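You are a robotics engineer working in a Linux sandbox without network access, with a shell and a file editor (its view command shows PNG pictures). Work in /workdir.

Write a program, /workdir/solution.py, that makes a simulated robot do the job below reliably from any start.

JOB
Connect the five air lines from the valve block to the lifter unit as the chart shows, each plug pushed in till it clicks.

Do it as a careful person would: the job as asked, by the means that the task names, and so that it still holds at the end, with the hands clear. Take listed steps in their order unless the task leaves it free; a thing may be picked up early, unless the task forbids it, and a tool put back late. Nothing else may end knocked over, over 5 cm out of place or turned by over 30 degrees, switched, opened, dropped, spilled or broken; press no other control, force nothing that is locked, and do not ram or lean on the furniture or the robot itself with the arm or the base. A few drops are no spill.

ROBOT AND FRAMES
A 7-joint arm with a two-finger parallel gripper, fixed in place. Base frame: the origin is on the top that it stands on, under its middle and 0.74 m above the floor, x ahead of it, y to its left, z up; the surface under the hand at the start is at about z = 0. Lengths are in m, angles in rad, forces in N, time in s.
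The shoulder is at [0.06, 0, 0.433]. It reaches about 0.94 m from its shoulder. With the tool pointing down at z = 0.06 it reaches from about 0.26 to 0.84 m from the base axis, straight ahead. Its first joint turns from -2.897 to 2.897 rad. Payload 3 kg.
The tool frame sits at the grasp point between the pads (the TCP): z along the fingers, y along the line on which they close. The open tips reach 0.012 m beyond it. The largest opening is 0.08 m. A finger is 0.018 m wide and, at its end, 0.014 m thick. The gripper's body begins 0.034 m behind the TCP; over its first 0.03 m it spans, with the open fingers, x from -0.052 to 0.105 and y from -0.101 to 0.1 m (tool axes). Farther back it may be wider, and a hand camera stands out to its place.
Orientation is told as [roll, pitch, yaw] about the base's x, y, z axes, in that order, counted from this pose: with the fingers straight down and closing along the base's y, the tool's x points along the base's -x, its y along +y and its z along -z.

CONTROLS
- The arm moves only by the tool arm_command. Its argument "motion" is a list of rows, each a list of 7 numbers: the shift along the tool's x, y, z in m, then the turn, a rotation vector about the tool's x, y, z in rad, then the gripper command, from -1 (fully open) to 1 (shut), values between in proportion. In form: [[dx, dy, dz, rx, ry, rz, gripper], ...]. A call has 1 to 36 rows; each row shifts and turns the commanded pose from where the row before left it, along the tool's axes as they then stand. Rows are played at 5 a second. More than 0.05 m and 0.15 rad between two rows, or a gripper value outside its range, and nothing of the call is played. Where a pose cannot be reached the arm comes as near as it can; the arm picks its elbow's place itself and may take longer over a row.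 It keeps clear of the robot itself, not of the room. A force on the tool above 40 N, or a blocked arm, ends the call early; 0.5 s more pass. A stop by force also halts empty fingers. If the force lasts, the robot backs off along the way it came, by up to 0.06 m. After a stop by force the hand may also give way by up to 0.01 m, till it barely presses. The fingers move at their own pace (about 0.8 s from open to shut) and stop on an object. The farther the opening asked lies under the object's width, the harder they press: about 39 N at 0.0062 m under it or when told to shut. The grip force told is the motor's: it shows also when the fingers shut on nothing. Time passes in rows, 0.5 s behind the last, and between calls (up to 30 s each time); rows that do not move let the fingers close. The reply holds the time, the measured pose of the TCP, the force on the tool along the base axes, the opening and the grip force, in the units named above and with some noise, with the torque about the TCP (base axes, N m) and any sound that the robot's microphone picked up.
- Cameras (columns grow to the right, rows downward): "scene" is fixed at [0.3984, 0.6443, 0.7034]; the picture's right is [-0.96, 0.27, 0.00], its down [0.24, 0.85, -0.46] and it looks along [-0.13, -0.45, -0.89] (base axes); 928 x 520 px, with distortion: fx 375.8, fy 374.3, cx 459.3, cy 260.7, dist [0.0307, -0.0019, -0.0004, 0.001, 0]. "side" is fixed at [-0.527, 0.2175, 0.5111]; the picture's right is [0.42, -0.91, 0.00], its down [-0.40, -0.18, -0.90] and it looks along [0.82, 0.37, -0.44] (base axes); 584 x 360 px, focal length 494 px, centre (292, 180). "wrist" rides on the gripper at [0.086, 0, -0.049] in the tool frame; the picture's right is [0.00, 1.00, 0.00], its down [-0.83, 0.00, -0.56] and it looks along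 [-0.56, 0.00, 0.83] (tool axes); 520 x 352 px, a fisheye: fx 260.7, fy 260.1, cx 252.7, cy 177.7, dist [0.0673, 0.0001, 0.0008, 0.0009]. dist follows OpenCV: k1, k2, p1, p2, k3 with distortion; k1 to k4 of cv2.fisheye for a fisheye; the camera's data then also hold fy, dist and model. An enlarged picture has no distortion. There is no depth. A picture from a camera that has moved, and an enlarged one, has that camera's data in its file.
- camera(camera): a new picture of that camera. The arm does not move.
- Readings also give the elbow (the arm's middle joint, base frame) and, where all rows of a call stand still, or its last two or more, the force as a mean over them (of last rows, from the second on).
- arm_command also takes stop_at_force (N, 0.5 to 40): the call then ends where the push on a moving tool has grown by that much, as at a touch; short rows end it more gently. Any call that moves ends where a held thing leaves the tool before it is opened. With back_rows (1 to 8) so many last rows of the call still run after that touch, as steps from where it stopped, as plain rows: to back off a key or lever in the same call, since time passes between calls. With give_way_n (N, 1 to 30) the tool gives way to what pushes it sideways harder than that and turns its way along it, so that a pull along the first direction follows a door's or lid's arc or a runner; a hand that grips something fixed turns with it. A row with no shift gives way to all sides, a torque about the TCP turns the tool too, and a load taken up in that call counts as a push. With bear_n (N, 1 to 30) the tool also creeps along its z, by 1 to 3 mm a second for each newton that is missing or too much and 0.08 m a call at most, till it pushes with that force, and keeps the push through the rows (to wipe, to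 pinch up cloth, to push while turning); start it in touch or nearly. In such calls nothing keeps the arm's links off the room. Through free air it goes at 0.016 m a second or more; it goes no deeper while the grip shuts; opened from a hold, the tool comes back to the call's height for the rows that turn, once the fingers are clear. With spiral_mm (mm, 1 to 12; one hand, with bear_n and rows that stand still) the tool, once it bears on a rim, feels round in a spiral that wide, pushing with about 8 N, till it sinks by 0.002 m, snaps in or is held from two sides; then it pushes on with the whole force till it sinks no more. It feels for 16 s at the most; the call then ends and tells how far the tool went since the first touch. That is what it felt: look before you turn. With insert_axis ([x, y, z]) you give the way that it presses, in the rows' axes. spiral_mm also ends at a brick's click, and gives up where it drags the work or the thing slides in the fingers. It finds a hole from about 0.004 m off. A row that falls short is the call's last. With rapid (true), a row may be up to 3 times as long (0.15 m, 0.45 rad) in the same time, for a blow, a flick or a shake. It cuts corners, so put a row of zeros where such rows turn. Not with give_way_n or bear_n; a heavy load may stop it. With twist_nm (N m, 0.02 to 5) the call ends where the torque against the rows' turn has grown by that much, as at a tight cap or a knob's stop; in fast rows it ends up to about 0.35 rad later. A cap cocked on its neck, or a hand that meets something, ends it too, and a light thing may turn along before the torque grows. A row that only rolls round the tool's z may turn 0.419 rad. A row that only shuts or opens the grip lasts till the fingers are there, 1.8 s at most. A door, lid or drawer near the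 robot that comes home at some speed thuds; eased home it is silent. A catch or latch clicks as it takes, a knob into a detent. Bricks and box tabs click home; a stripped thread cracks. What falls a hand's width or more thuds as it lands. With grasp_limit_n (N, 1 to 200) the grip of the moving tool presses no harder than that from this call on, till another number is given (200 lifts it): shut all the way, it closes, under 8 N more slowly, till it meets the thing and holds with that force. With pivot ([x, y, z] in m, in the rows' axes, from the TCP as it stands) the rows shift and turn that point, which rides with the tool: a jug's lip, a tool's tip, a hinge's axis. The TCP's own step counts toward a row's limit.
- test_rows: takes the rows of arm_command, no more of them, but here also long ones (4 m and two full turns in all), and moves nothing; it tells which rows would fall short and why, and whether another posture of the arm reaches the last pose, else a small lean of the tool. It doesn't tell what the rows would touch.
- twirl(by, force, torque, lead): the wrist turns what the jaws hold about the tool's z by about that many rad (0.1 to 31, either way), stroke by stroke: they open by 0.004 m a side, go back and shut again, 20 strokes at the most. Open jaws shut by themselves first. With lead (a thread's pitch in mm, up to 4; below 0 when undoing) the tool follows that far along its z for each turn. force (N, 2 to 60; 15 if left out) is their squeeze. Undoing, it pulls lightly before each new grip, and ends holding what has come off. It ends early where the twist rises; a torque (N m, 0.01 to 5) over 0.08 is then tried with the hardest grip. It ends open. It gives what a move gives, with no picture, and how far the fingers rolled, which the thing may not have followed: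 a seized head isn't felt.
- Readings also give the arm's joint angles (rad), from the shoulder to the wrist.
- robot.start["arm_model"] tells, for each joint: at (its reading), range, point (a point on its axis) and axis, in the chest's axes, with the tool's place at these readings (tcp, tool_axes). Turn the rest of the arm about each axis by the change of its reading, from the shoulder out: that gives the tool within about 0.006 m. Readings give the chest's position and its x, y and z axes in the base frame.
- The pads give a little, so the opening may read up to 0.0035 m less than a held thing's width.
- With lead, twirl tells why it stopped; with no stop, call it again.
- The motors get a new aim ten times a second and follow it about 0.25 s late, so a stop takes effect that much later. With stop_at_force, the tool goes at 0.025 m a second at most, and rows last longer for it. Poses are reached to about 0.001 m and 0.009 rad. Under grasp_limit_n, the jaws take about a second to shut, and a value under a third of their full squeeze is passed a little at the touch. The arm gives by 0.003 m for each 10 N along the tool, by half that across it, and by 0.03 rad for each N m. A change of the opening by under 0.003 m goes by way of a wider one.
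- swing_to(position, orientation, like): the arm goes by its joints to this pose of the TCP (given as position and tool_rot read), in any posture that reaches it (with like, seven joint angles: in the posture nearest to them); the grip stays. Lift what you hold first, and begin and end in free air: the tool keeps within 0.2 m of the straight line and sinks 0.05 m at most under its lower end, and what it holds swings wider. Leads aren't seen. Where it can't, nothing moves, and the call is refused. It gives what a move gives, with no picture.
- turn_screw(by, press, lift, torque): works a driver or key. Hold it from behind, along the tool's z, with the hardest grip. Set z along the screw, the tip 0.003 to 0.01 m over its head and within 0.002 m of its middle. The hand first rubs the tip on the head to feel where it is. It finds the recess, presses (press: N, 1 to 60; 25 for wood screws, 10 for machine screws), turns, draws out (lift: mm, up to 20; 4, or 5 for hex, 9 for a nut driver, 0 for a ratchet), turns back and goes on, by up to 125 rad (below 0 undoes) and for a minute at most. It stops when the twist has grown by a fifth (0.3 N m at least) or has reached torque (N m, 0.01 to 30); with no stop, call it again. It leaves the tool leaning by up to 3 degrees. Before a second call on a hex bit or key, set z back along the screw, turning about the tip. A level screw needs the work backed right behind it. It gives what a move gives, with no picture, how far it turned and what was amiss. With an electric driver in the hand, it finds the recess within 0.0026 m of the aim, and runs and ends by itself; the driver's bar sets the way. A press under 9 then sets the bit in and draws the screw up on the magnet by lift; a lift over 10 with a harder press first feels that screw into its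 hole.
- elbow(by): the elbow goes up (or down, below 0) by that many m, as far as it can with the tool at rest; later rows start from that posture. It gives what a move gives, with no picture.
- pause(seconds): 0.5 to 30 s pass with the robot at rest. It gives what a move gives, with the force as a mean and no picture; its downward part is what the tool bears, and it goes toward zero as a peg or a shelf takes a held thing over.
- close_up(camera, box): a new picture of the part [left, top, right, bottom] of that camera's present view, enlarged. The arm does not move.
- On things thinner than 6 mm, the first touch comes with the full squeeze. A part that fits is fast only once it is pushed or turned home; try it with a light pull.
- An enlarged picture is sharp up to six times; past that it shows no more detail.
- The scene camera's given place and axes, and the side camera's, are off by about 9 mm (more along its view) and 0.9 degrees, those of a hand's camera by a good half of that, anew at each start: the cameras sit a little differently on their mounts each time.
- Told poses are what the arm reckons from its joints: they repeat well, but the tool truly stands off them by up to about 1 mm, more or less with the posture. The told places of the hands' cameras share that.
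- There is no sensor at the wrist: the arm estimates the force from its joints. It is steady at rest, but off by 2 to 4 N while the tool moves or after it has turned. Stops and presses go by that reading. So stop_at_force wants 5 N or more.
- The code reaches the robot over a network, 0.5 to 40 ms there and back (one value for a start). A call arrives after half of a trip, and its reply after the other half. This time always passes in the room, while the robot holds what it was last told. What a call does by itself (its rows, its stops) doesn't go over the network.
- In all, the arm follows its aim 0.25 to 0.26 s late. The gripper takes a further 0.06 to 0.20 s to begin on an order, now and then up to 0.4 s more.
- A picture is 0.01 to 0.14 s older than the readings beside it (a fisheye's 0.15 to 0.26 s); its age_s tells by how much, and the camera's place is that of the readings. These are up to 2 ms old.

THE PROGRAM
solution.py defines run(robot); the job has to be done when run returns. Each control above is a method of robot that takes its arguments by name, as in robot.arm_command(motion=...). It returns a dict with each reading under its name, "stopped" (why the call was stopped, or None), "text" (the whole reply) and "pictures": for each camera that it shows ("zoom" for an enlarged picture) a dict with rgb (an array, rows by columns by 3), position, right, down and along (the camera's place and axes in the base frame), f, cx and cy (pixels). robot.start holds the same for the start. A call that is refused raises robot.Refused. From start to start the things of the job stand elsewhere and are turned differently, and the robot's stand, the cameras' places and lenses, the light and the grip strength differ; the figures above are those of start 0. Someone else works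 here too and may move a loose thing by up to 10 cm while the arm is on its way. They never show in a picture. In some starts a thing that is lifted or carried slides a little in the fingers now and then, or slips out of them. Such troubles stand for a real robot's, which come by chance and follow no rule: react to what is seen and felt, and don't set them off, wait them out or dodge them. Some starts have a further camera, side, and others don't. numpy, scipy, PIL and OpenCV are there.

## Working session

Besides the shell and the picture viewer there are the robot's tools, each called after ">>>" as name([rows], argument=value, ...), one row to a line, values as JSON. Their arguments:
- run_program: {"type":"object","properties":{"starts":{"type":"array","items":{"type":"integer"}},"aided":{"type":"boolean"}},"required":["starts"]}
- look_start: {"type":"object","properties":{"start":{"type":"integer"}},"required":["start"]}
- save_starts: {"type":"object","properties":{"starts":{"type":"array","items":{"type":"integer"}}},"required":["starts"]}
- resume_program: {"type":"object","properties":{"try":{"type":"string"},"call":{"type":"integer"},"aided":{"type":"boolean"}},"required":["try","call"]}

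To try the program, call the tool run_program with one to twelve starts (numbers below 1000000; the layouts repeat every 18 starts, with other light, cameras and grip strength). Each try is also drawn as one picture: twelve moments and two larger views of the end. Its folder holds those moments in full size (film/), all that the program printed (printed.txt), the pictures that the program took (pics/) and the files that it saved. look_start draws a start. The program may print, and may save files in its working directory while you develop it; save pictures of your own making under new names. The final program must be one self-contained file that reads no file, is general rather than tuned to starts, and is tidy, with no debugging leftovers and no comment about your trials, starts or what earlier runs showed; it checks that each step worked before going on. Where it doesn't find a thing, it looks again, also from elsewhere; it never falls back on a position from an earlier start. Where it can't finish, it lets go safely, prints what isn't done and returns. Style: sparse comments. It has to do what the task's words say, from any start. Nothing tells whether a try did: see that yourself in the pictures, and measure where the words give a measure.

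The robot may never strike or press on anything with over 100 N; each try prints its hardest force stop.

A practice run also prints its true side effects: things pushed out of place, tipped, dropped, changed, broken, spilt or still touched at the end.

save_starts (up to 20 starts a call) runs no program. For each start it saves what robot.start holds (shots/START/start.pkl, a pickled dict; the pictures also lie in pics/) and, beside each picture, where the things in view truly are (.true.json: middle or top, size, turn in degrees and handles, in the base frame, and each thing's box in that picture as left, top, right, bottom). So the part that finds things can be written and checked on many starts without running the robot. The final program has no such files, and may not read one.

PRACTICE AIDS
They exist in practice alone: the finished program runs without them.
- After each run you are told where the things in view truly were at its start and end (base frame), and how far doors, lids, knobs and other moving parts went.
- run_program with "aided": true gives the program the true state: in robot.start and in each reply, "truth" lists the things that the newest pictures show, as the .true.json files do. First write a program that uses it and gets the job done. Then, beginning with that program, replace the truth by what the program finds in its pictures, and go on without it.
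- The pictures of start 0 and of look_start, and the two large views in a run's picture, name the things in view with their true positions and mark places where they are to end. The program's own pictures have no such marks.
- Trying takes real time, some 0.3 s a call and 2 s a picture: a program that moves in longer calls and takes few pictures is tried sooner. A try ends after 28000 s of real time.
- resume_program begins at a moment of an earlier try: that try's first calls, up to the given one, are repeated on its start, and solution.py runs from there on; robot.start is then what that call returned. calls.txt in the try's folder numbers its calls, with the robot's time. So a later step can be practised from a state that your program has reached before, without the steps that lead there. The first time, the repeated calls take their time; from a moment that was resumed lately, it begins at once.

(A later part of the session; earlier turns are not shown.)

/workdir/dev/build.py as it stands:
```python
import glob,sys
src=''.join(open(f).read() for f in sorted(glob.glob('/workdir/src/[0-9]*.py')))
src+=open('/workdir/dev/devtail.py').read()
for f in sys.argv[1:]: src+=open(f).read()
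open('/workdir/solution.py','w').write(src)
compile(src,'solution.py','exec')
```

View /workdir/v/m.png

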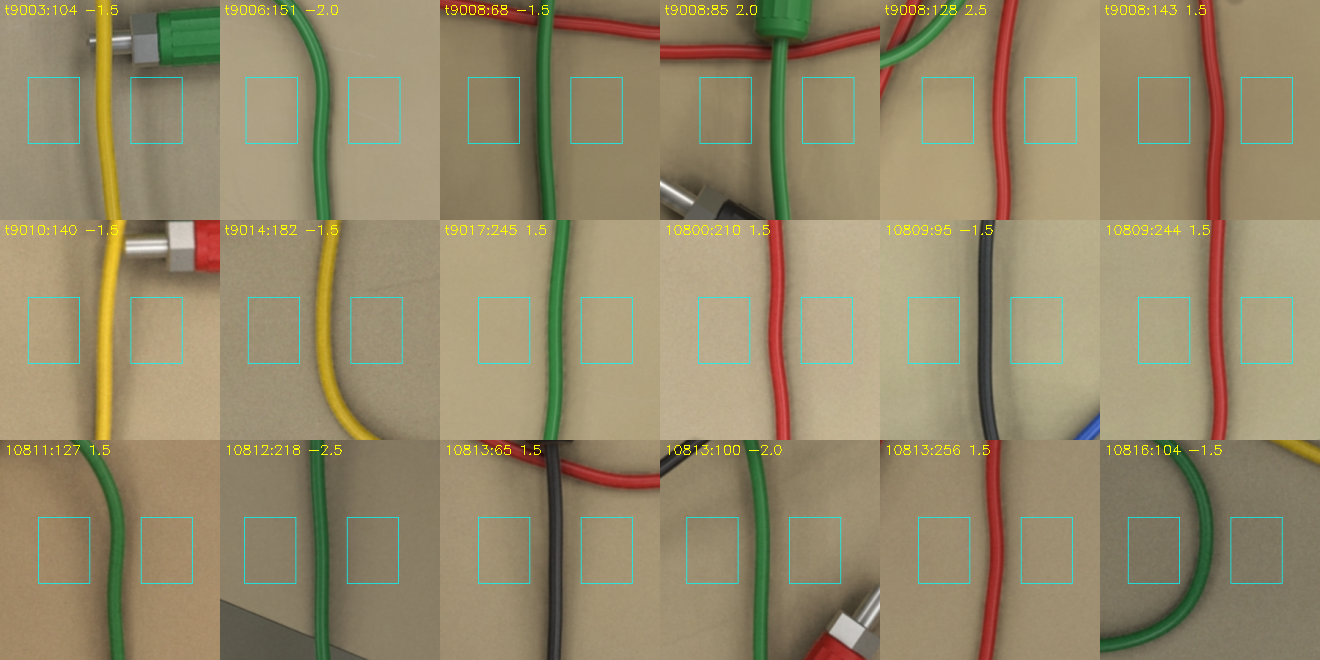

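```bash
cd /workdir; for s in 10804 10812 10817 10800 10805 10807 10808 10809 10810 10811 10813 10816; do echo == $s; grep -B3 -A4 "NO CLICK" runs/036_start$s/log.txt | cut -c1-220; done; cat src/30_grip.py
```

```text
== 10804
[165 250s] grip [ 2.3 -0.1  0. ] -0.3136 0.5911  port [-0.4 -0.  -0.4] roll 0
[167 270s]    > the tool went since the first touch: [0.0022, -0.0033, 0.0031]
[167 270s] pushed [ 0.5 25.9 50.9] [-2.9  5.   1.6]
[167 270s] NO CLICK
[169 272s] grip [ 2.1 -0.2 -1.4] 0.8761 0.5735  port [-0.8  0.   0.2] roll 0
[171 291s]    > the tool went since the first touch: [-0.0004, -0.0005, 0.0006]
[171 291s] pushed [ 4.6 34.7 45. ] [-1.3  5.2  1.4]
[171 291s] NO CLICK
[173 292s] grip [ 1.8  0.2 -1.1] 0.8533 0.5926  port [-1.  -0.   0.3] roll 0
[175 298s]    > the tool went since the first touch: [0.0059, -0.0059, 0.0008] | heard: snap | stopped in row 3: it sank and bears again, or is held from two sides
[175 298s] pushed [-0.6 22.6 49.9] [-3.1  8.6  1.5]
[176 299s] given 0
--
[239 413s] grip [ 3.3 -0.3 -0.7] -0.1204 0.5521  port [-0.6  0.   0.4] roll 0
[241 425s]    > the tool went since the first touch: [0.0012, -0.0029, 0.0031] | stopped in row 3: it sank and bears again, or is held from two sides
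[241 425s] pushed [-79.6  27.   52. ] [-2.   5.2  0.2]
[241 425s] NO CLICK
[243 427s] grip [ 2.8 -0.5 -0.7] 2.261 0.5464  port [-0.7  0.   0.2] roll 0
[245 432s]    > the tool went since the first touch: [0.0054, -0.0053, 0.0004] | heard: snap | stopped in row 3: it sank and bears again, or is held from two sides
[245 432s] pushed [-80.7  23.8  50.4] [-0.6  8.3  0.5]
[246 434s] given 0
== 10812
[53 75s] grip [ 2.7 -0.2 -0.3] 0.2283 0.5606  port [-0.5  0.   0.4] roll 0
[55 95s]    > the tool went since the first touch: [0.0041, -0.0045, 0.0041]
[55 95s] pushed [-80.7  24.7  53.2] [-3.1  7.6 -1.8]
[55 95s] NO CLICK
[57 97s] grip [ 1.3 -0.1 -1.8] 3.451 0.5515  port [-0.5 -0.   0.4] roll 0
[59 102s]    > the tool went since the first touch: [0.0078, -0.0085, 0.0019] | heard: snap | stopped in row 3: it sank and bears again, or is held from two sides
[59 102s] pushed [-81.2  22.2  52.2] [-1.5 11.1 -0.7]
[60 103s] given 0
== 10817
[70 101s] grip [ 0.2 -0.1 -0.7] 0.3081 0.587  port [-0.4 -0.   0.4] roll 0
[72 108s]    > the tool went since the first touch: [-0.0007, -0.0079, 0.0033] | stopped in row 3: it sank and bears again, or is held from two sides
[72 108s] pushed [-79.9  23.4  55.6] [ 2.3  8.1 -2.2]
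[72 108s] NO CLICK
[74 111s] grip [-0.5 -0.3 -0.4] 7.742 0.5535  port [-0.   0.   0.3] roll 0
[76 116s]    > the tool went since the first touch: [-0.0001, -0.0081, 0.0006] | heard: snap | stopped in row 3: it sank and bears again, or is held from two sides
[76 116s] pushed [-80.3  19.5  50.9] [ 2.8  8.7 -1.3]
[77 117s] given 0.1
== 10800
[178 264s] grip [ 2.  -0.1  0.6] 4.031 0.479  port [-0.5  0.   0.8] roll 0
[180 275s]    > the tool went since the first touch: [0.0024, -0.002, -0.0017] | stopped in row 3: it sank and bears again, or is held from two sides
[180 275s] pushed [79.2 27.1 48. ] [ 1.  12.5 -9.3]
[180 275s] NO CLICK
[182 277s] grip [1.2 0.1 0.7] 2.882 0.4858  port [-0.6  0.   0.8] roll 0
[184 282s]    > the tool went since the first touch: [0.0057, -0.0057, 0.0003] | heard: snap | stopped in row 3: it sank and bears again, or is held from two sides
[184 282s] pushed [79.6 22.9 49.5] [-0.1 13.9 -9.2]
[185 284s] given -0.0001924
== 10805
== 10807
== 10808
[34 46s] grip [ 1.2  0.  -0.1] 0.3272 0.6129  port [ 0.5 -0.   0.3] roll 0
[36 55s]    > the tool went since the first touch: [-0.0007, -0.0042, 0.0015] | stopped in row 3: it sank and bears again, or is held from two sides
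[36 55s] pushed [80.9 23.9 49.8] [ 1.8  8.3 -0.4]
[36 55s] NO CLICK
[38 57s] grip [ 1.3 -0.2  0.3] 1.095 0.6058  port [0.4 0.  0.3] roll 0
[40 63s]    > the tool went since the first touch: [0.0002, -0.0084, 0.0006] | heard: snap | stopped in row 3: it sank and bears again, or is held from two sides
[40 63s] pushed [80.5 21.6 49.3] [ 0.7 10.5 -1.5]
[41 64s] given 0.1
== 10809
== 10810
== 10811
== 10813
== 10816
# ---------------------------------------------------------------- close views of a plug

class Grip(namedtuple("Grip", "rear tilt fit", defaults=(0.0,))):
    """A held plug: the middle of its rear face in tool axes, and the hand's tilt that makes it level."""

    @property
    def axes(self):
        """Along the plug, across it and up, as rows in tool axes."""
        c, s = np.cos(self.tilt), np.sin(self.tilt)
        return np.array([[-c, 0, s], [0, 1, 0], [-s, 0, -c]])

    def pose(self, rear, heading, roll=0.0):
        """The pose that holds the plug level, with its rear face at that place and turned to `heading`."""
        pose = Pose(rear, heading, self.tilt, roll)
        return pose.shifted(-pose.axes @ self.rear)


USUAL_GRIP = Grip((-GRASP_FROM_REAR, 0, PLUG_RADIUS - ON_TABLE) @ Grip(None, TILT).axes, TILT)

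# The body's circular edges: weight, distance from the rear face, radius, arc from the top, whether it is outline.
RIMS = ((0.1, 0.0, TUBE_RADIUS, (-100, 100), False), (0.15, 0.0, 0.0056, (-100, 100), False),
        (0.2, 0.0019, 0.00725, (-70, 70), False), (0.3, 0.0019, 0.00725, (95, 265), True),
        (0.25, 0.0232, 0.00715, (-60, 60), True))
TINTS = {"red": (1, -1, 0), "blue": (-1, 0, 1), "yellow": (0.5, 0.5, -1),
         "black": (-0.3, -0.4, -0.3), "green": (-1, 1, 0)}


def measure_grip(view, colour):
    """Fit the rims at both ends of the held plug's body to a close view of the fingers."""
    at, axes = view.tool
    root = np.sqrt(view.rgb)
    tint = root @ np.float32(TINTS[colour])
    low, high = np.percentile(tint, (15, 40)) if colour == "black" else np.percentile(tint, 99) * np.r_[0.1, 0.3]
    layers = np.dstack([root.mean(-1), tint, ramp(tint, low, high)]).astype(np.float32)
    sight = unit(USUAL_GRIP.rear - CAMERA)
    ways = np.array([sight, [0, 1, 0], np.cross(sight, [0, 1, 0])]) / 1000

    def fits(guesses, width):
        image = cv2.GaussianBlur(layers, (0, 0), 5 * width * view.focal[0])
        rears = (USUAL_GRIP.rear + guesses[..., :3] @ ways)[..., None, :]
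        tilts = (TILT + np.radians(guesses[..., 3]))[..., None, None]
        along = np.cos(tilts) * [-1, 0, 0] + np.sin(tilts) * [0, 0, 1]
        up, total = np.cross(along, [0, 1, 0]), 0
        for weight, ahead, radius, arc, outline in RIMS:
            angles = np.radians(np.linspace(*arc, 28))[:, None]
            spokes = np.sin(angles) * [0, 1, 0] + np.cos(angles) * up
            rims = (rears + ahead * along + spokes * r for r in (radius - width, radius + width))
            inner, outer = (lookup(image, view.project(at + rim @ axes.T)) for rim in rims)
            step = inner - outer
            step = step[..., 1] * inner[..., 2] if outline else 3 * abs(step[..., 0]) * inner[..., 2] * outer[..., 2]
            total = total + weight * np.mean(step / (abs(step) + 1), axis=-1)
        return total - 0.012 * np.log1p((guesses[..., [0, 2, 3]] / (3, 3, 4)) ** 2).sum(-1)

    # A guess: mm along the line of sight, sideways and across it, and degrees of pitch.
    spans = (np.linspace(-s, s, n) for s, n in ((12, 9), (3, 7), (9, 23), (24, 13)))
    grid = np.stack(np.meshgrid(*spans), -1).reshape(-1, 4)
    grid = grid[np.argsort(-fits(grid, 0.0006))]
    seeds = np.concatenate([grid[np.unique(grid[:, k], return_index=True)[1]] for k in (0, 3)])
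    noise = np.random.default_rng(0)
    for size in np.geomspace(1, 0.15, 9):
        guesses = seeds[:, None] + size * noise.normal(0, (1.5, 0.3, 0.5, 2.5), (len(seeds), 70, 4))
        guesses[:, 0] = seeds
        scores = fits(guesses, 0.00018 + 0.0002 * size)
        seeds = guesses[range(len(seeds)), scores.argmax(1)]
    best = seeds[scores.max(1).argmax()]
    return Grip(USUAL_GRIP.rear + best[:3] @ ways, TILT + np.radians(best[3]), float(scores.max()))


def protrusion(view, port):
    """How far the plug in a port stands out, by the rear edge of its body in a view from above."""
    out, rear, offsets = port.block.out, port.point(COLLAR_END), np.arange(-0.007, 0.018, 0.0001)
    side = unit(np.cross(out, view.at - rear))
    angles = np.radians([-55, -45, -35, 35, 45, 55])[:, None]
    rim = rear + 0.0064 * (np.sin(angles) * side + np.cos(angles) * np.cross(side, out))
    tint = np.sqrt(view.sample(rim + offsets[:, None, None] * out)).mean(1) @ TINTS[port.colour]
    return offsets[20 + np.convolve(tint, np.sin(np.linspace(-np.pi, np.pi, 41)), "valid").argmax()]
```

```bash
cd /workdir; python dev/build.py
```

```text
(no output)
```

>>> run_program(starts=[12600,12601,12602,12603,12606,12608,12609,12610,12614,12615,12617,12635])

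```text
start 12600: the program ran to its end; ended at 432 s after 277 calls; force stops 0; side effects: none; picture: runs/037_start12600/film.png
truly, at the start (base frame, m): red air line middle [0.128, 0.663, 0.003]; red plug middle [0.233, 0.606, 0.008], turned -133.0 degrees; red plug middle [0.193, 0.562, 0.008], turned -133.0 degrees; blue air line middle [0.01, 0.408, 0.003]; blue plug middle [0.107, 0.338, 0.008], turned -140.0 degrees; blue plug middle [0.061, 0.3, 0.008], turned -140.0 degrees; yellow air line middle [0.234, 0.724, 0.005]; yellow plug middle [0.347, 0.681, 0.007], turned -128.0 degrees; yellow plug middle [0.315, 0.641, 0.007], turned -121.0 degrees; black air line middle [0.089, 0.512, 0.003]; black plug middle [0.207, 0.491, 0.008], turned -114.0 degrees; black plug middle [0.183, 0.437, 0.008], turned -114.0 degrees; green air line middle [0.283, 0.672, 0.003]; green plug middle [0.384, 0.606, 0.008], turned -139.0 degrees; green plug middle [0.338, 0.567, 0.008], turned -134.0 degrees; air line chart middle [0.473, 0.311, 0.133], turned -126.0 degrees
truly, at the end (base frame, m): red air line middle [0.258, 0.532, 0.021]; red plug middle [0.425, 0.586, 0.042], turned -134.0 degrees; red plug middle [0.206, 0.367, 0.042], turned -135.0 degrees; blue air line middle [0.243, 0.546, 0.021]; blue plug middle [0.396, 0.558, 0.042], turned -135.0 degrees; blue plug middle [0.234, 0.395, 0.042], turned -135.0 degrees; yellow air line middle [0.203, 0.475, 0.02]; yellow plug middle [0.368, 0.53, 0.042], turned -135.0 degrees; yellow plug middle [0.149, 0.311, 0.042], turned -135.0 degrees; black air line middle [0.175, 0.447, 0.019]; black plug middle [0.34, 0.501, 0.042], turned -135.0 degrees; black plug middle [0.121, 0.282,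 0.042], turned -135.0 degrees; green air line middle [0.178, 0.484, 0.029]; green plug middle [0.177, 0.339, 0.042], turned -135.0 degrees; green plug middle [0.312, 0.473, 0.042], turned 47.0 degrees; air line chart middle [0.473, 0.311, 0.133], turned -126.0 degrees
All five air lines are connected.

start 12601: the program ran to its end; ended at 575 s after 349 calls; force stops 0; side effects: none; picture: runs/037_start12601/film.png
truly, at the start (base frame, m): red air line middle [0.497, 0.32, 0.003]; red plug middle [0.569, 0.224, 0.008], turned -157.0 degrees; red plug middle [0.514, 0.201, 0.008], turned -157.0 degrees; blue air line middle [0.37, 0.282, 0.004]; blue plug middle [0.364, 0.157, 0.008], turned 146.0 degrees; blue plug middle [0.315, 0.191, 0.008], turned 146.0 degrees; yellow air line middle [0.729, 0.313, 0.004]; yellow plug middle [0.814, 0.23, 0.008], turned -149.0 degrees; yellow plug middle [0.763, 0.199, 0.008], turned -149.0 degrees; black air line middle [0.388, 0.349, 0.003]; black plug middle [0.453, 0.248, 0.008], turned -162.0 degrees; black plug middle [0.396, 0.229, 0.008], turned -162.0 degrees; green air line middle [0.671, 0.334, 0.004]; green plug middle [0.707, 0.219, 0.008], turned -179.0 degrees; green plug middle [0.647, 0.218, 0.008], turned -178.0 degrees; air line chart middle [0.456, -0.137, 0.133], turned -175.0 degrees
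truly, at the end (base frame, m): red air line middle [0.609, 0.193, 0.02]; red plug middle [0.765, 0.114, 0.042], turned -179.0 degrees; red plug middle [0.455, 0.114, 0.042], turned 180.0 degrees; blue air line middle [0.593, 0.21, 0.022]; blue plug middle [0.725, 0.114, 0.042], turned -180.0 degrees; blue plug middle [0.495, 0.114, 0.042], turned -180.0 degrees; yellow air line middle [0.529, 0.192, 0.021]; yellow plug middle [0.685, 0.114, 0.042], turned -179.0 degrees; yellow plug middle [0.375, 0.114, 0.042], turned -180.0 degrees; black air line middle [0.489, 0.196, 0.033]; black plug middle [0.335, 0.114, 0.042], turned 0.0 degrees; black plug middle [0.645, 0.114, 0.042], turned 1.0 degrees; green air line middle [0.516, 0.217, 0.024]; green plug middle [0.605, 0.114, 0.042], turned -177.0 degrees; green plug middle [0.415, 0.114, 0.042], turned 0.0 degrees; air line chart middle [0.456, -0.137, 0.133], turned -175.0 degrees
All five air lines are connected.

start 12602: the program ran to its end; ended at 552 s after 341 calls; force stops 0; side effects: none; picture: runs/037_start12602/film.png
truly, at the start (base frame, m): red air line middle [0.434, 0.334, 0.004]; red plug middle [0.521, 0.253, 0.007], turned -151.0 degrees; red plug middle [0.47, 0.218, 0.007], turned -149.0 degrees; blue air line middle [0.321, 0.43, 0.003]; blue plug middle [0.339, 0.312, 0.008], turned 175.0 degrees; blue plug middle [0.28, 0.318, 0.008], turned 174.0 degrees; yellow air line middle [0.735, 0.315, 0.003]; yellow plug middle [0.731, 0.196, 0.008], turned 164.0 degrees; yellow plug middle [0.674, 0.212, 0.008], turned 164.0 degrees; black air line middle [0.391, 0.359, 0.004]; black plug middle [0.414, 0.242, 0.008], turned 179.0 degrees; black plug middle [0.355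, 0.245, 0.008], turned 179.0 degrees; green air line middle [0.585, 0.325, 0.003]; green plug middle [0.629, 0.213, 0.008], turned -173.0 degrees; green plug middle [0.569, 0.206, 0.008], turned -173.0 degrees
truly, at the end (base frame, m): red air line middle [0.559, 0.243, 0.021]; red plug middle [0.715, 0.164, 0.042], turned -180.0 degrees; red plug middle [0.405, 0.164, 0.042], turned 180.0 degrees; blue air line middle [0.556, 0.264, 0.022]; blue plug middle [0.675, 0.164, 0.042], turned -180.0 degrees; blue plug middle [0.445, 0.164, 0.042], turned -179.0 degrees; yellow air line middle [0.48, 0.245, 0.028]; yellow plug middle [0.635, 0.164, 0.042], turned -180.0 degrees; yellow plug middle [0.325, 0.164, 0.042], turned 180.0 degrees; black air line middle [0.438, 0.242, 0.022]; black plug middle [0.285, 0.164, 0.042], turned 0.0 degrees; black plug middle [0.595, 0.164, 0.042], turned 1.0 degrees; green air line middle [0.458, 0.269, 0.019]; green plug middle [0.555, 0.164, 0.042], turned -179.0 degrees; green plug middle [0.365, 0.164, 0.042], turned 180.0 degrees; air line chart middle [0.469, -0.063, 0.133], turned -177.0 degrees
All five air lines are connected.

start 12603: the program ran to its end; ended at 395 s after 253 calls; force stops 0; side effects: none; picture: runs/037_start12603/film.png
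truly, at the start (base frame, m): red air line middle [0.544, 0.328, 0.003]; red plug middle [0.587, 0.216, 0.008], turned -173.0 degrees; red plug middle [0.527, 0.209, 0.008], turned -173.0 degrees; blue air line middle [0.329, 0.388, 0.003]; blue plug middle [0.364, 0.274, 0.008], turned -177.0 degrees; blue plug middle [0.305, 0.271, 0.008], turned -177.0 degrees; yellow air line middle [0.773, 0.301, 0.003]; yellow plug middle [0.829, 0.195, 0.008], turned -166.0 degrees; yellow plug middle [0.771, 0.181, 0.008], turned -166.0 degrees; black air line middle [0.456, 0.373, 0.003]; black plug middle [0.48, 0.255, 0.008], turned 177.0 degrees; black plug middle [0.42, 0.258, 0.008], turned 177.0 degrees; green air line middle [0.65, 0.302, 0.003]; green plug middle [0.693, 0.19, 0.008], turned -174.0 degrees; green plug middle [0.633, 0.183, 0.008], turned -174.0 degrees
truly, at the end (base frame, m): red air line middle [0.61, 0.192, 0.019]; red plug middle [0.765, 0.114, 0.042], turned -180.0 degrees; red plug middle [0.455, 0.114, 0.042], turned 179.0 degrees; blue air line middle [0.607, 0.214, 0.021]; blue plug middle [0.725, 0.114, 0.042], turned -179.0 degrees; blue plug middle [0.495, 0.114, 0.042], turned -180.0 degrees; yellow air line middle [0.526, 0.19, 0.028]; yellow plug middle [0.685, 0.114, 0.043], turned -2.0 degrees; yellow plug middle [0.375, 0.114, 0.042], turned 180.0 degrees; black air line middle [0.49, 0.192, 0.02]; black plug middle [0.645, 0.114, 0.042], turned -180.0 degrees; black plug middle [0.335, 0.114, 0.042], turned 180.0 degrees; green air line middle [0.509, 0.219, 0.019]; green plug middle [0.605, 0.114, 0.042], turned -180.0 degrees; green plug middle [0.415, 0.114, 0.042], turned -180.0 degrees; air line chart middle [0.448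, -0.134, 0.133], turned 175.0 degrees
All five air lines are connected.

start 12606: the program ran to its end; ended at 598 s after 365 calls; force stops 1, the hardest at 40 N; side effects: none; picture: runs/037_start12606/film.png
truly, at the start (base frame, m): red air line middle [0.625, -0.168, 0.005]; red plug middle [0.548, -0.264, 0.007], turned 132.0 degrees; red plug middle [0.517, -0.213, 0.007], turned 129.0 degrees; blue air line middle [0.431, -0.027, 0.003]; blue plug middle [0.35, -0.116, 0.008], turned 123.0 degrees; blue plug middle [0.317, -0.066, 0.008], turned 123.0 degrees; yellow air line middle [0.75, -0.248, 0.004]; yellow plug middle [0.675, -0.342, 0.008], turned 128.0 degrees; yellow plug middle [0.639, -0.294, 0.008], turned 126.0 degrees; black air line middle [0.562, -0.121, 0.003]; black plug middle [0.459, -0.179, 0.008], turned 108.0 degrees; black plug middle [0.441, -0.122, 0.008], turned 104.0 degrees; green air line middle [0.722, -0.344, 0.003]; green plug middle [0.629, -0.42, 0.008], turned 115.0 degrees; green plug middle [0.604, -0.365, 0.008], turned 115.0 degrees
truly, at the end (base frame, m): red air line middle [0.567, -0.295, 0.019]; red plug middle [0.622, -0.46, 0.042], turned 135.0 degrees; red plug middle [0.402, -0.241, 0.042], turned 135.0 degrees; blue air line middle [0.581, -0.277, 0.022]; blue plug middle [0.593, -0.432, 0.042], turned 135.0 degrees; blue plug middle [0.431, -0.269, 0.042], turned 135.0 degrees; yellow air line middle [0.511, -0.238, 0.022]; yellow plug middle [0.565, -0.404, 0.042], turned 135.0 degrees; yellow plug middle [0.346, -0.185, 0.042], turned 135.0 degrees; black air line middle [0.482, -0.211, 0.019]; black plug middle [0.537, -0.375, 0.042], turned 135.0 degrees; black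 plug middle [0.318, -0.156, 0.042], turned 134.0 degrees; green air line middle [0.515, -0.204, 0.022]; green plug middle [0.374, -0.213, 0.043], turned -45.0 degrees; green plug middle [0.508, -0.347, 0.042], turned -45.0 degrees; air line chart middle [0.292, -0.477, 0.133], turned 139.0 degrees
All five air lines are connected.

start 12608: the program ran to its end; ended at 497 s after 305 calls; force stops 0; side effects: none; picture: runs/037_start12608/film.png
truly, at the start (base frame, m): red air line middle [0.562, 0.394, 0.003]; red plug middle [0.57, 0.274, 0.008], turned 170.0 degrees; red plug middle [0.512, 0.285, 0.008], turned 170.0 degrees; blue air line middle [0.357, 0.428, 0.003]; blue plug middle [0.392, 0.313, 0.008], turned -177.0 degrees; blue plug middle [0.333, 0.31, 0.008], turned -177.0 degrees; yellow air line middle [0.785, 0.322, 0.004]; yellow plug middle [0.848, 0.221, 0.008], turned -161.0 degrees; yellow plug middle [0.792, 0.201, 0.007], turned -170.0 degrees; black air line middle [0.48, 0.296, 0.003]; black plug middle [0.566, 0.206, 0.008], turned -177.0 degrees; black plug middle [0.506, 0.203, 0.008], turned -177.0 degrees; green air line middle [0.701, 0.378, 0.005]; green plug middle [0.685, 0.263, 0.007], turned 155.0 degrees; green plug middle [0.629, 0.28, 0.007], turned 162.0 degrees; air line chart middle [0.467, -0.073, 0.133], turned 176.0 degrees
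truly, at the end (base frame, m): red air line middle [0.611, 0.239, 0.023]; red plug middle [0.455, 0.164, 0.042], turned -179.0 degrees; red plug middle [0.765, 0.164, 0.043], turned 4.0 degrees; blue air line middle [0.607, 0.264, 0.022]; blue plug middle [0.725, 0.164, 0.043], turned -179.0 degrees; blue plug middle [0.495, 0.164, 0.042], turned -180.0 degrees; yellow air line middle [0.53, 0.245, 0.027]; yellow plug middle [0.685, 0.164, 0.042], turned -179.0 degrees; yellow plug middle [0.375, 0.164, 0.042], turned 180.0 degrees; black air line middle [0.483, 0.237, 0.023]; black plug middle [0.645, 0.164, 0.042], turned -180.0 degrees; black plug middle [0.335, 0.164, 0.042], turned -180.0 degrees; green air line middle [0.513, 0.268, 0.018]; green plug middle [0.605, 0.164, 0.042], turned -179.0 degrees; green plug middle [0.415, 0.164, 0.042], turned -180.0 degrees; air line chart middle [0.467, -0.073, 0.133], turned 176.0 degrees
All five air lines are connected.

start 12609: the program ran to its end; ended at 510 s after 306 calls; force stops 0; side effects: none; picture: runs/037_start12609/film.png
truly, at the start (base frame, m): red air line middle [0.533, 0.478, 0.003]; red plug middle [0.592, 0.374, 0.008], turned -165.0 degrees; red plug middle [0.535, 0.358, 0.008], turned -165.0 degrees; blue air line middle [0.33, 0.393, 0.003]; blue plug middle [0.284, 0.283, 0.008], turned 143.0 degrees; blue plug middle [0.236, 0.319, 0.008], turned 143.0 degrees; yellow air line middle [0.74, 0.381, 0.003]; yellow plug middle [0.788, 0.271, 0.008], turned -171.0 degrees; yellow plug middle [0.729, 0.261, 0.008], turned -171.0 degrees; black air line middle [0.412, 0.445, 0.005]; black plug middle [0.444, 0.329, 0.008], turned -177.0 degrees; black plug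 middle [0.39, 0.329, 0.007], turned 179.0 degrees; green air line middle [0.538, 0.389, 0.007]; green plug middle [0.55, 0.269, 0.008], turned 168.0 degrees; green plug middle [0.492, 0.281, 0.008], turned 168.0 degrees; air line chart middle [0.463, -0.024, 0.133], turned 177.0 degrees
truly, at the end (base frame, m): red air line middle [0.559, 0.295, 0.023]; red plug middle [0.715, 0.214, 0.042], turned -179.0 degrees; red plug middle [0.405, 0.214, 0.042], turned 179.0 degrees; blue air line middle [0.556, 0.314, 0.022]; blue plug middle [0.675, 0.214, 0.042], turned -179.0 degrees; blue plug middle [0.445, 0.214, 0.042], turned -179.0 degrees; yellow air line middle [0.479, 0.295, 0.027]; yellow plug middle [0.635, 0.214, 0.042], turned -179.0 degrees; yellow plug middle [0.325, 0.214, 0.042], turned -180.0 degrees; black air line middle [0.44, 0.292, 0.02]; black plug middle [0.595, 0.214, 0.042], turned -179.0 degrees; black plug middle [0.285, 0.214, 0.042], turned -180.0 degrees; green air line middle [0.455, 0.318, 0.018]; green plug middle [0.555, 0.214, 0.042], turned -179.0 degrees; green plug middle [0.365, 0.214, 0.042], turned -180.0 degrees; air line chart middle [0.463, -0.024, 0.133], turned 177.0 degrees
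All five air lines are connected.

start 12610: the program ran to its end; ended at 451 s after 292 calls; force stops 0; side effects: none; picture: runs/037_start12610/film.png
truly, at the start (base frame, m): red air line middle [0.095, 0.648, 0.003]; red plug middle [0.212, 0.622, 0.008], turned -116.0 degrees; red plug middle [0.186, 0.569, 0.008], turned -117.0 degrees; blue air line middle [-0.04, 0.386, 0.003]; blue plug middle [0.063, 0.333, 0.008], turned -131.0 degrees; blue plug middle [0.032, 0.288, 0.008], turned -132.0 degrees; yellow air line middle [0.275, 0.725, 0.003]; yellow plug middle [0.383, 0.674, 0.008], turned -130.0 degrees; yellow plug middle [0.344, 0.628, 0.008], turned -130.0 degrees; black air line middle [0.047, 0.494, 0.005]; black plug middle [0.15, 0.451, 0.007], turned 73.0 degrees; black plug middle [0.101, 0.393, 0.008], turned 25.0 degrees; green air line middle [0.21, 0.634, 0.003]; green plug middle [0.306, 0.585, 0.008], turned -116.0 degrees; green plug middle [0.28, 0.531, 0.008], turned -116.0 degrees; air line chart middle [0.491, 0.332, 0.133], turned -142.0 degrees
truly, at the end (base frame, m): red air line middle [0.257, 0.533, 0.025]; red plug middle [0.425, 0.586, 0.042], turned -135.0 degrees; red plug middle [0.206, 0.367, 0.042], turned -135.0 degrees; blue air line middle [0.243, 0.547, 0.021]; blue plug middle [0.396, 0.558, 0.042], turned -135.0 degrees; blue plug middle [0.234, 0.395, 0.042], turned -135.0 degrees; yellow air line middle [0.202, 0.476, 0.025]; yellow plug middle [0.368, 0.53, 0.042], turned -134.0 degrees; yellow plug middle [0.149, 0.311, 0.042], turned -135.0 degrees; black air line middle [0.174, 0.446, 0.021]; black plug middle [0.121, 0.282, 0.042], turned 45.0 degrees; black plug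 middle [0.34, 0.501, 0.042], turned 46.0 degrees; green air line middle [0.18, 0.487, 0.018]; green plug middle [0.312, 0.473, 0.042], turned -135.0 degrees; green plug middle [0.177, 0.339, 0.042], turned -135.0 degrees; air line chart middle [0.491, 0.332, 0.133], turned -142.0 degrees
All five air lines are connected.

start 12614: the program ran to its end; ended at 498 s after 307 calls; force stops 0; side effects: none; picture: runs/037_start12614/film.png
truly, at the start (base frame, m): red air line middle [0.485, 0.402, 0.003]; red plug middle [0.53, 0.291, 0.008], turned -172.0 degrees; red plug middle [0.471, 0.283, 0.008], turned -172.0 degrees; blue air line middle [0.275, 0.386, 0.003]; blue plug middle [0.277, 0.264, 0.008], turned 171.0 degrees; blue plug middle [0.221, 0.282, 0.008], turned 166.0 degrees; yellow air line middle [0.734, 0.331, 0.003]; yellow plug middle [0.819, 0.247, 0.008], turned -149.0 degrees; yellow plug middle [0.767, 0.216, 0.008], turned -149.0 degrees; black air line middle [0.345, 0.409, 0.005]; black plug middle [0.39, 0.291, 0.007], turned -169.0 degrees; black plug middle [0.324, 0.296, 0.007], turned -176.0 degrees; green air line middle [0.576, 0.423, 0.003]; green plug middle [0.636, 0.319, 0.008], turned -165.0 degrees; green plug middle [0.578, 0.303, 0.008], turned -165.0 degrees; air line chart middle [0.503, -0.022, 0.133], turned -177.0 degrees
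truly, at the end (base frame, m): red air line middle [0.559, 0.293, 0.02]; red plug middle [0.715, 0.214, 0.042], turned -179.0 degrees; red plug middle [0.405, 0.214, 0.042], turned 180.0 degrees; blue air line middle [0.557, 0.314, 0.021]; blue plug middle [0.675, 0.214, 0.042], turned -180.0 degrees; blue plug middle [0.445, 0.214, 0.042], turned -180.0 degrees; yellow air line middle [0.481, 0.294, 0.026]; yellow plug middle [0.635, 0.214, 0.042], turned -180.0 degrees; yellow plug middle [0.325, 0.214, 0.042], turned 180.0 degrees; black air line middle [0.44, 0.292, 0.021]; black plug middle [0.595, 0.214, 0.042], turned 180.0 degrees; black plug middle [0.285, 0.214, 0.042], turned 180.0 degrees; green air line middle [0.466, 0.314, 0.026]; green plug middle [0.365, 0.214, 0.042], turned 180.0 degrees; green plug middle [0.555, 0.214, 0.042], turned 1.0 degrees; air line chart middle [0.503, -0.022, 0.133], turned -177.0 degrees
All five air lines are connected.

start 12615: the program ran to its end; ended at 502 s after 297 calls; force stops 0; side effects: none; picture: runs/037_start12615/film.png
truly, at the start (base frame, m): red air line middle [0.459, 0.356, 0.003]; red plug middle [0.52, 0.253, 0.008], turned -164.0 degrees; red plug middle [0.463, 0.236, 0.008], turned -164.0 degrees; blue air line middle [0.322, 0.45, 0.003]; blue plug middle [0.386, 0.348, 0.008], turned -162.0 degrees; blue plug middle [0.329, 0.33, 0.008], turned -162.0 degrees; yellow air line middle [0.735, 0.326, 0.003]; yellow plug middle [0.768, 0.211, 0.008], turned -179.0 degrees; yellow plug middle [0.709, 0.209, 0.008], turned -179.0 degrees; black air line middle [0.379, 0.328, 0.003]; black plug middle [0.42, 0.216, 0.008], turned -174.0 degrees; black plug middle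 [0.361, 0.21, 0.008], turned -174.0 degrees; green air line middle [0.661, 0.399, 0.003]; green plug middle [0.692, 0.283, 0.008], turned -180.0 degrees; green plug middle [0.632, 0.283, 0.008], turned -180.0 degrees; air line chart middle [0.435, -0.057, 0.133], turned 173.0 degrees
truly, at the end (base frame, m): red air line middle [0.557, 0.24, 0.023]; red plug middle [0.405, 0.164, 0.042], turned -1.0 degrees; red plug middle [0.715, 0.164, 0.043], turned 23.0 degrees; blue air line middle [0.557, 0.264, 0.021]; blue plug middle [0.675, 0.164, 0.042], turned -179.0 degrees; blue plug middle [0.445, 0.164, 0.042], turned 180.0 degrees; yellow air line middle [0.48, 0.245, 0.026]; yellow plug middle [0.635, 0.164, 0.042], turned -180.0 degrees; yellow plug middle [0.325, 0.164, 0.042], turned 179.0 degrees; black air line middle [0.44, 0.242, 0.021]; black plug middle [0.595, 0.164, 0.042], turned -180.0 degrees; black plug middle [0.285, 0.164, 0.043], turned 180.0 degrees; green air line middle [0.459, 0.269, 0.018]; green plug middle [0.555, 0.164, 0.042], turned -180.0 degrees; green plug middle [0.365, 0.164, 0.042], turned -180.0 degrees; air line chart middle [0.435, -0.057, 0.133], turned 173.0 degrees
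All five air lines are connected.

start 12617: the program ran to its end; ended at 615 s after 403 calls; force stops 1, the hardest at 40 N; side effects: none; picture: runs/037_start12617/film.png
truly, at the start (base frame, m): red air line middle [0.609, 0.451, 0.003]; red plug middle [0.583, 0.334, 0.008], turned 153.0 degrees; red plug middle [0.53, 0.361, 0.008], turned 153.0 degrees; blue air line middle [0.356, 0.497, 0.003]; blue plug middle [0.39, 0.382, 0.008], turned -178.0 degrees; blue plug middle [0.33, 0.381, 0.008], turned -178.0 degrees; yellow air line middle [0.79, 0.255, 0.003]; yellow plug middle [0.882, 0.179, 0.008], turned -144.0 degrees; black air line middle [0.412, 0.379, 0.003]; black plug middle [0.491, 0.289, 0.008], turned -153.0 degrees; black plug middle [0.438, 0.262, 0.008], turned -153.0 degrees; green air line middle [0.734, 0.393, 0.003]; green plug middle [0.775, 0.28, 0.008], turned -175.0 degrees; green plug middle [0.715, 0.275, 0.008], turned -175.0 degrees; air line chart middle [0.639, -0.031, 0.133], turned 179.0 degrees
truly, at the end (base frame, m): red air line middle [0.609, 0.292, 0.02]; red plug middle [0.765, 0.214, 0.042], turned -180.0 degrees; red plug middle [0.455, 0.214, 0.042], turned -180.0 degrees; blue air line middle [0.609, 0.313, 0.019]; blue plug middle [0.725, 0.214, 0.042], turned -179.0 degrees; blue plug middle [0.495, 0.214, 0.042], turned -180.0 degrees; yellow air line middle [0.525, 0.294, 0.027]; yellow plug middle [0.685, 0.214, 0.042], turned -178.0 degrees; yellow plug middle [0.375, 0.214, 0.042], turned -180.0 degrees; black air line middle [0.49, 0.293, 0.022]; black plug middle [0.645, 0.214, 0.042], turned -180.0 degrees; black plug middle [0.335, 0.214, 0.042], turned -180.0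 degrees; green air line middle [0.508, 0.319, 0.018]; green plug middle [0.605, 0.214, 0.042], turned -180.0 degrees; green plug middle [0.415, 0.214, 0.042], turned -180.0 degrees; air line chart middle [0.639, -0.031, 0.133], turned 179.0 degrees
All five air lines are connected.

start 12635: the program ran to its end; ended at 1478 s after 956 calls; force stops 4, the hardest at 46 N; side effects: none; picture: runs/037_start12635/film.png
truly, at the start (base frame, m): red air line middle [0.609, 0.451, 0.003]; red plug middle [0.583, 0.334, 0.008], turned 153.0 degrees; red plug middle [0.53, 0.361, 0.008], turned 153.0 degrees; blue air line middle [0.356, 0.497, 0.003]; blue plug middle [0.39, 0.382, 0.008], turned -178.0 degrees; blue plug middle [0.33, 0.381, 0.008], turned -178.0 degrees; yellow air line middle [0.79, 0.255, 0.003]; yellow plug middle [0.882, 0.179, 0.008], turned -144.0 degrees; black air line middle [0.412, 0.379, 0.003]; black plug middle [0.491, 0.289, 0.008], turned -153.0 degrees; black plug middle [0.438, 0.262, 0.008], turned -153.0 degrees; green air line middle [0.734, 0.393, 0.003]; green plug middle [0.775, 0.28, 0.008], turned -175.0 degrees; green plug middle [0.715, 0.275, 0.008], turned -175.0 degrees; air line chart middle [0.639, -0.031, 0.133], turned 179.0 degrees
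truly, at the end (base frame, m): red air line middle [0.609, 0.295, 0.023]; red plug middle [0.765, 0.214, 0.042], turned 2.0 degrees; red plug middle [0.456, 0.214, 0.042], turned 179.0 degrees; blue air line middle [0.604, 0.314, 0.023]; blue plug middle [0.725, 0.214, 0.042], turned -179.0 degrees; blue plug middle [0.495, 0.214, 0.042], turned -180.0 degrees; yellow air line middle [0.53, 0.273, 0.033]; yellow plug middle [0.375, 0.214, 0.042], turned 179.0 degrees; yellow plug middle [0.685, 0.214, 0.042], turned -179.0 degrees; black air line middle [0.49, 0.278, 0.039]; black plug middle [0.645, 0.214, 0.042], turned 174.0 degrees; black plug middle [0.335, 0.214, 0.042], turned -1.0 degrees; green air line middle [0.522, 0.31, 0.029]; green plug middle [0.605, 0.214, 0.042], turned -180.0 degrees; green plug middle [0.415, 0.214, 0.042], turned -178.0 degrees; air line chart middle [0.639, -0.031, 0.133], turned 179.0 degrees
All five air lines are connected.
```

```bash
cd /workdir; python dev/s.py 37 | sed 's/[0-9]*:[a-z][a-z][a-z][A-E1-5] ok /. /g'; echo; grep -v "  plug\|soar\|^\[[0-9 s]*\]      " runs/037_start12635/log.txt | grep "order\|connect\|FAILED\|shift\|BLOCKED\|RES\|NO CL\|put down" | cut -c1-110 | awk 'NR<130'
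```

```text
== 12600 <kygrb> . . . . 112:greC B(plug) ~gre **121:green did not shut on it** 128:greC B(plug) ~gre <rgb> . . . . . . END 432s real s 644.3
== 12601 <rygbk> . <rbykg> . <ygbk> . M M M . M M M 124:greC B(plug) ~gre^ 141:greC [154:the tool went since the first touch: [0.0007, -0.0034, -0.0007] |  3: ] **154:NO CLICK** **156:green it sits badly in the fingers** . . . 232:blu2 B(plug) ~blu^ 249:blu2 B(plug) ~blu^ . 286:blaE B(line) ~bla 300:blaE **314:SECOND LOOK 0.3909 0.6422 [-3.7  0.2  0.** ok . END 575s real s 897.6
== 12602 <rkgyb> . 44:red1 B(plug) ~gre . 81:blaE **97:SECOND LOOK 0.3831 0.552 [-5.  -0.3  2.1** ok . 129:greC B(plug) ~gre^ . . 189:yelD B(line) ~yel . 226:yel3 B(plug) ~yel 242:yel3 B(plug) ~yel 258:yel3 B(plug) ~yel . . . END 552s real s 875.1
== 12603 <rkgyb> . . 64:blaE **78:SECOND LOOK 0.433 0.595 [-2.1  0.4  1.5]** ok . 110:greC B(line) ~gre . . . . . . END 395s real s 635.7
== 12606 <rkygb> 22:redB **33:red it sits badly in the fingers** . . 84:blaE **96:black it sits badly in the fingers** 105:blaE **119:SECOND LOOK 0.2954 0.5353 [-4.3 -0.1  0.** ok . . . 193:greC B(line) ~gre 207:greC [214:heard: thud |  10: the held thing left the tool] **214:green it slipped out of the fingers** 220:greC B(plug) ~gre^ 237:greC B(plug) B(plug) **252:green it sits badly in the fingers** . . 303:bluA B(plug) ~blu 319:bluA [325: 7: F passed its limit at 40 N ] ok . END 598s real s 924.3
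== 12608 <kgyrb> . . . 86:gre5 B(plug) ~gre^ . <ryb> 123:redB B(line) ~red^ 138:redB B(plug) ~red^ . . 200:yelD B(plug) ~yel . . . . END 497s real s 778.8
== 12609 <kgryb> 22:blaE [35:the tool went since the first touch: [-0.0009, -0.0026, -0.0012] |  3:] **35:NO CLICK** ok 48:bla4 B(plug) ~bla^ . 85:greC B(line) ~gre . . . . . 208:yel3 B(plug) ~yel^ **213:yellow a connected line lies against its** 218:yel3 B(plug) ~yel^ **223:yellow a connected line lies against its** 228:yel3 B(plug) ~yel^ **233:yellow a connected line lies against its** 238:yel3 B(plug) ok . . END 510s real s 802.1
== 12610 <kyrgb> 22:blaE **41:SECOND LOOK 0.4482 0.634 [0.1 0.  0.5] 1** ok 53:bla4 B(plug) ~bla^ <kgyrb> . 90:greC B(line) ~gre . <gryb> . 146:redB B(plug) ~red <yrb> . . . . . . END 451s real s 735.8
== 12614 <rkgyb> . . . . 107:greC B(line) ~gre 121:greC **132:green it sits badly in the fingers** . 163:gre5 **172:green it sits badly in the fingers** . 202:yelD B(reached) ~yel . . . . END 498s real s 797.1
== 12615 <rkgyb> 22:redB [35:the tool went since the first touch: [0.0008, -0.0031, -0.0014] |  3: ] **35:NO CLICK** **37:red it sits badly in the fingers** . . 88:blaE **100:black it sits badly in the fingers** . . . . 195:yelD B(plug) ~yel . . . . END 502s real s 832.2
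== 12617 M <rbkyg> . M <rbkgy> . M 78:bluA [85: 1: F passed its limit at 40 N ] ok M <bkyg> . M M M 135:blaE **149:SECOND LOOK 0.4314 0.5864 [2.9 0.  0.1] ** ok M M M . M M M 197:yelD B(reached) ~yel M M M <gy> 219:greC B(line) ~gre M M M . M M M . M M M 299:yelD B(reached) ~yel M M 321:yelD **332:yellow it sits badly in the fingers** . 363:yel3 **372:yellow it sits badly in the fingers** . END 615s real s 1013
== 12635 M <rbkyg> . M M M . M <kygb> . M <kbyg> . M <gby> 133:greC B(line) ~gre M 151:greC **162:green it sits badly in the fingers** [164: 5: F changed by as much as was asked] M <byg> . M <bgy> 204:blu2 B(plug) ~blu^ M . M M M 254:greC B(line) ~gre [260: 1: F passed its limit at 40 N ] M 273:greC B(line) B(line) [282: 6: F changed by as much as was asked] **282:green it was stopped on its way** [283:heard: pop |  28: F passed its limit at 44 N ] [288: 5: the held thing left the tool] [290:heard: pop |  9: F passed its limit at 46 N ] **291:RESEAT B 0.0013** **296:red did not shut on it** [297: 2: F passed its limit at 40 N ] [298: 4: F changed by as much as was asked] **305:RESEAT A 0.0026** [311:the tool went since the first touch: [0.0002, 0.0009, -0.0006]] M <gky> 326:greC B(line) ~gre^ [331: 4: F changed by as much as was asked] **331:green do not get down beside it** M 341:greC [354:the tool went since the first touch: [0.0003, -0 ... irst touch: [-0.0008, -0.001, 0.0001]] END 1478s real s 2450

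[26 28s] ===== order red blue black yellow green
[26 28s] connect red B
[59 89s] ===== order red blue black yellow green
[59 89s] connect red 1
[83 122s] ===== order black yellow green blue
[83 122s] connect black E
[109 165s] ===== order black blue yellow green
[109 165s] connect black 4
[133 198s] ===== order green blue yellow
[133 198s] connect green C
[133 198s] BLOCKED its plug lies under a connected line
[134 198s] shift green -11.99 [-0.148  0.201] [0.042 0.068] [61.  0.  0.] False
[151 222s] ===== order green blue yellow
[151 222s] connect green C
[162 244s] FAILED green it sits badly in the fingers
[162 244s] put down [0.18  0.136 0.019]
[175 261s] ===== order blue yellow green
[175 261s] connect blue A
[204 316s] ===== order blue green yellow
[204 316s] connect blue 2
[206 320s] BLOCKED another line lies against its plug
[207 320s] shift blue -2.96 [0.042 0.227] [ 0.026 -0.03 ] [136.  35.   0.] True
[225 343s] ===== order blue green yellow
[225 343s] connect blue 2
[254 380s] ===== order green yellow
[254 380s] connect green C
[254 380s] BLOCKED its plug lies under a connected line
[255 380s] shift green 1.383 [-0.08   0.191] [0.02  0.004] [180.   0.   0.] False
[273 404s] ===== order green yellow
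[273 404s] connect green C
[273 404s] BLOCKED its plug lies under a connected line
[273 404s] BLOCKED its plug lies under a connected line
[282 426s] FAILED green it was stopped on its way
[282 426s] put down [0.082 0.17  0.019]
[291 444s] RESEAT B 0.0013
[296 453s] FAILED red the fingers did not shut on it
[296 453s] put down [0.116 0.152 0.019]
[305 464s] RESEAT A 0.0026
[326 507s] ===== order green black yellow
[326 507s] connect green C
[326 507s] BLOCKED its plug lies under a connected line
[327 507s] shift green 3.374 [0.074 0.118] [-0.105  0.059] [73. 70.  0.] True
[331 513s] FAILED green the fingers do not get down beside it
[341 522s] ===== order green black yellow
[341 522s] connect green C
[354 572s] NO CLICK
[371 595s] ===== order green black yellow
[371 595s] connect green 5
[395 627s] ===== order black yellow
[395 627s] connect black E
[395 627s] BLOCKED its plug lies under a connected line
[395 627s] BLOCKED its plug lies under a connected line
[402 647s] FAILED black it was stopped on its way
[402 647s] put down [0.15  0.151 0.019]
[416 670s] ===== order black yellow
[416 670s] connect black E
[416 670s] BLOCKED its plug lies under a connected line
[417 670s] shift black 1.026 [0.15  0.139] [0.038 0.046] [192.   0.   0.] False
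[435 703s] ===== order black yellow
[435 703s] connect black E
[435 703s] BLOCKED its plug lies under a connected line
[435 703s] BLOCKED its plug lies under a connected line
[441 715s] FAILED black the fingers did not shut on it
[452 725s] ===== order black yellow
[452 725s] connect black E
[452 725s] BLOCKED its plug lies under a connected line
[452 725s] BLOCKED its plug lies under a connected line
[459 740s] FAILED black it was stopped on its way
[459 740s] put down [-0.034  0.212  0.019]
[468 754s] RESEAT C 0.0008
[489 782s] ===== order green blue black yellow
[489 782s] connect green 5
[491 786s] BLOCKED another line lies against its plug
[492 786s] shift green -21.19 [0.041 0.139] [-0.078 -0.016] [73. 70.  0.] True
[511 816s] ===== order green blue black yellow
[511 816s] connect green 5
[513 818s] BLOCKED another line lies against its plug
[514 818s] shift green -8.608 [-0.002  0.191] [-0.034  0.021] [118.  35.   0.] True
[519 827s] FAILED green the fingers did not shut on it
[530 838s] ===== order green blue black yellow
[530 838s] connect green 5
[532 840s] BLOCKED another line lies against its plug
[534 841s] BLOCKED another line lies against its plug
[535 841s] shift green -10.38 [-0.02   0.182] [0.078 0.017] [279. -70.   0.] True
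[541 855s] FAILED green the fingers did not shut on it
[552 871s] ===== order blue black yellow green
[552 871s] connect blue A
[554 873s] BLOCKED another line lies against its plug
[555 873s] shift blue -10.39 [-0.055  0.171] [-0.041  0.069] [198.  35.   0.] True
[573 902s] ===== order blue yellow black green
[573 902s] connect blue A
[575 905s] BLOCKED another line lies against its plug
[576 905s] shift blue -4.641 [-0.092  0.216] [-0.036 -0.017] [198.  70.   0.] True
[594 936s] ===== order blue black yellow green
[594 936s] connect blue A
[596 938s] BLOCKED another line lies against its plug
[604 947s] FAILED blue it slipped out of the fingers
[614 956s] ===== order blue black yellow green
[614 956s] connect blue A
[616 959s] BLOCKED another line lies against its plug
[617 959s] shift blue -3.219 [-0.104  0.207] [-0.033  0.05 ] [206.   0.  10.] False
[635 985s] ===== order blue black yellow green
[635 985s] connect blue A
[637 987s] BLOCKED another line lies against its plug
[638 987s] shift blue -6.227 [-0.105  0.2  ] [-0.006  0.06 ] [212.   0.   0.] True
[656 1015s] ===== order blue yellow black green
[656 1015s] connect blue A
[680 1047s] ===== order black yellow green
[680 1047s] connect black E
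[683 1056s] BLOCKED another line lies against its plug
[684 1056s] shift black -10.34 [-0.011  0.22 ] [-0.12  -0.002] [139. -35.   0.] True
[703 1087s] ===== order black yellow green
[703 1087s] connect black E
[733 1133s] ===== order black yellow green
[733 1133s] connect black 4
[735 1136s] BLOCKED another line lies against its plug
[736 1136s] shift black -3.37 [0.048 0.21 ] [-0.039  0.008] [187.   0.   0.] True
[742 1146s] FAILED black the fingers did not shut on it
[753 1159s] ===== order black yellow green
[753 1159s] connect black 4
[755 1162s] BLOCKED another line lies against its plug
[756 1162s] shift black -4.412 [0.057 0.192] [-0.06  0.  ] [190.   0.   0.] True
[762 1172s] FAILED black the fingers did not shut on it
[773 1185s] ===== order yellow black green
[773 1185s] connect yellow D
[773 1185s] BLOCKED its plug cannot be reached
[774 1185s] shift yellow -5.523 [-0.186  0.113] [0.077 0.14 ] [201.   0.   0.] False
[787 1213s] ===== order yellow black green
[787 1213s] connect yellow D
```

```bash
cd /workdir/dev; cat o.py; python o.py 3 37_12635:83,133,151,175,204,225,254,273,326; cd ..; grep -h -B1 "sits badly" runs/037_*/log.txt | grep grip | cut -c1-150
```

```text
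"""o.py cols run:call,call|all -> overview maps"""
from lib import *
cols=int(sys.argv[1]); F=[];N=[]
for a in sys.argv[2:]:
    dd,cs=a.split(':'); r,s=dd.split('_'); d=f'/workdir/runs/{int(r):03d}_start{s}'; S=shots_of(d); M,B=mount_of(d); f=between(*B)
    O=[(a,b) for a,b in zip(S,S[1:]) if a[2].get('box')==HALVES[0] and a[0]>12]
    if cs!='all': O=[[o for o in O if o[0][0]<=int(c)][-1] for c in cs.split(',')]
    for o in O:
        m=TableMap([View(loadpic(x[3]),M,tool_of(x[4])) for x in o],f.point(0,0.2),0.5,0.0015)
        F.append(Top(m,f,0.76/(1400//cols),0.38,-0.08,0.34).im); N.append(f'{dd}:{o[1][0]}')
mont(F,'/workdir/v/m.png',cols,F[0].shape[1],F[0].shape[0],N)
[156 258s] grip [-1.4  0.3 -1. ] -4.212 0.505  port [-0.8 -0.   0.4] roll 0
[33 48s] grip [-1.3 -0.  -4.1] -7.499 0.5842  port [-0.5  0.  -0.6] roll 0
[96 165s] grip [-0.5 -0.3 -2.5] -5.932 0.4995  port [-0.5  0.  -0.2] roll 0
[252 412s] grip [ 9.5 -0.2  1. ] -23.81 0.3785  port None roll 0
[132 208s] grip [ 0.4  0.1 -8.3] -7.848 0.4937  port [ 0.5 -0.  -0.1] roll 0
[172 280s] grip [-4.3  0.  -1.3] -2.344 0.4532  port [ 1.   0.  -0.1] roll 0
[37 59s] grip [-3.3  0.7 -0.6] -2.224 0.5986  port [-0.7  0.   0.3] roll 0
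[100 172s] grip [ 3.3  1.  -4.4] -11.64 0.5212  port [-1.  -0.   0.4] roll 0
[332 498s] grip [-1.2 -0.2 -2.3] -3.702 0.6431  port [ 0.7 -0.  -0.1] roll 0
[372 568s] grip [-0.6 -0.4  2.8] 12.01 0.5406  port [ 0.5 -0.  -0.1] roll 0
[162 244s] grip [-3.3  0.8 -8. ] -14.07 0.3074  port [-0.3 -0.   0.3] roll 0
```

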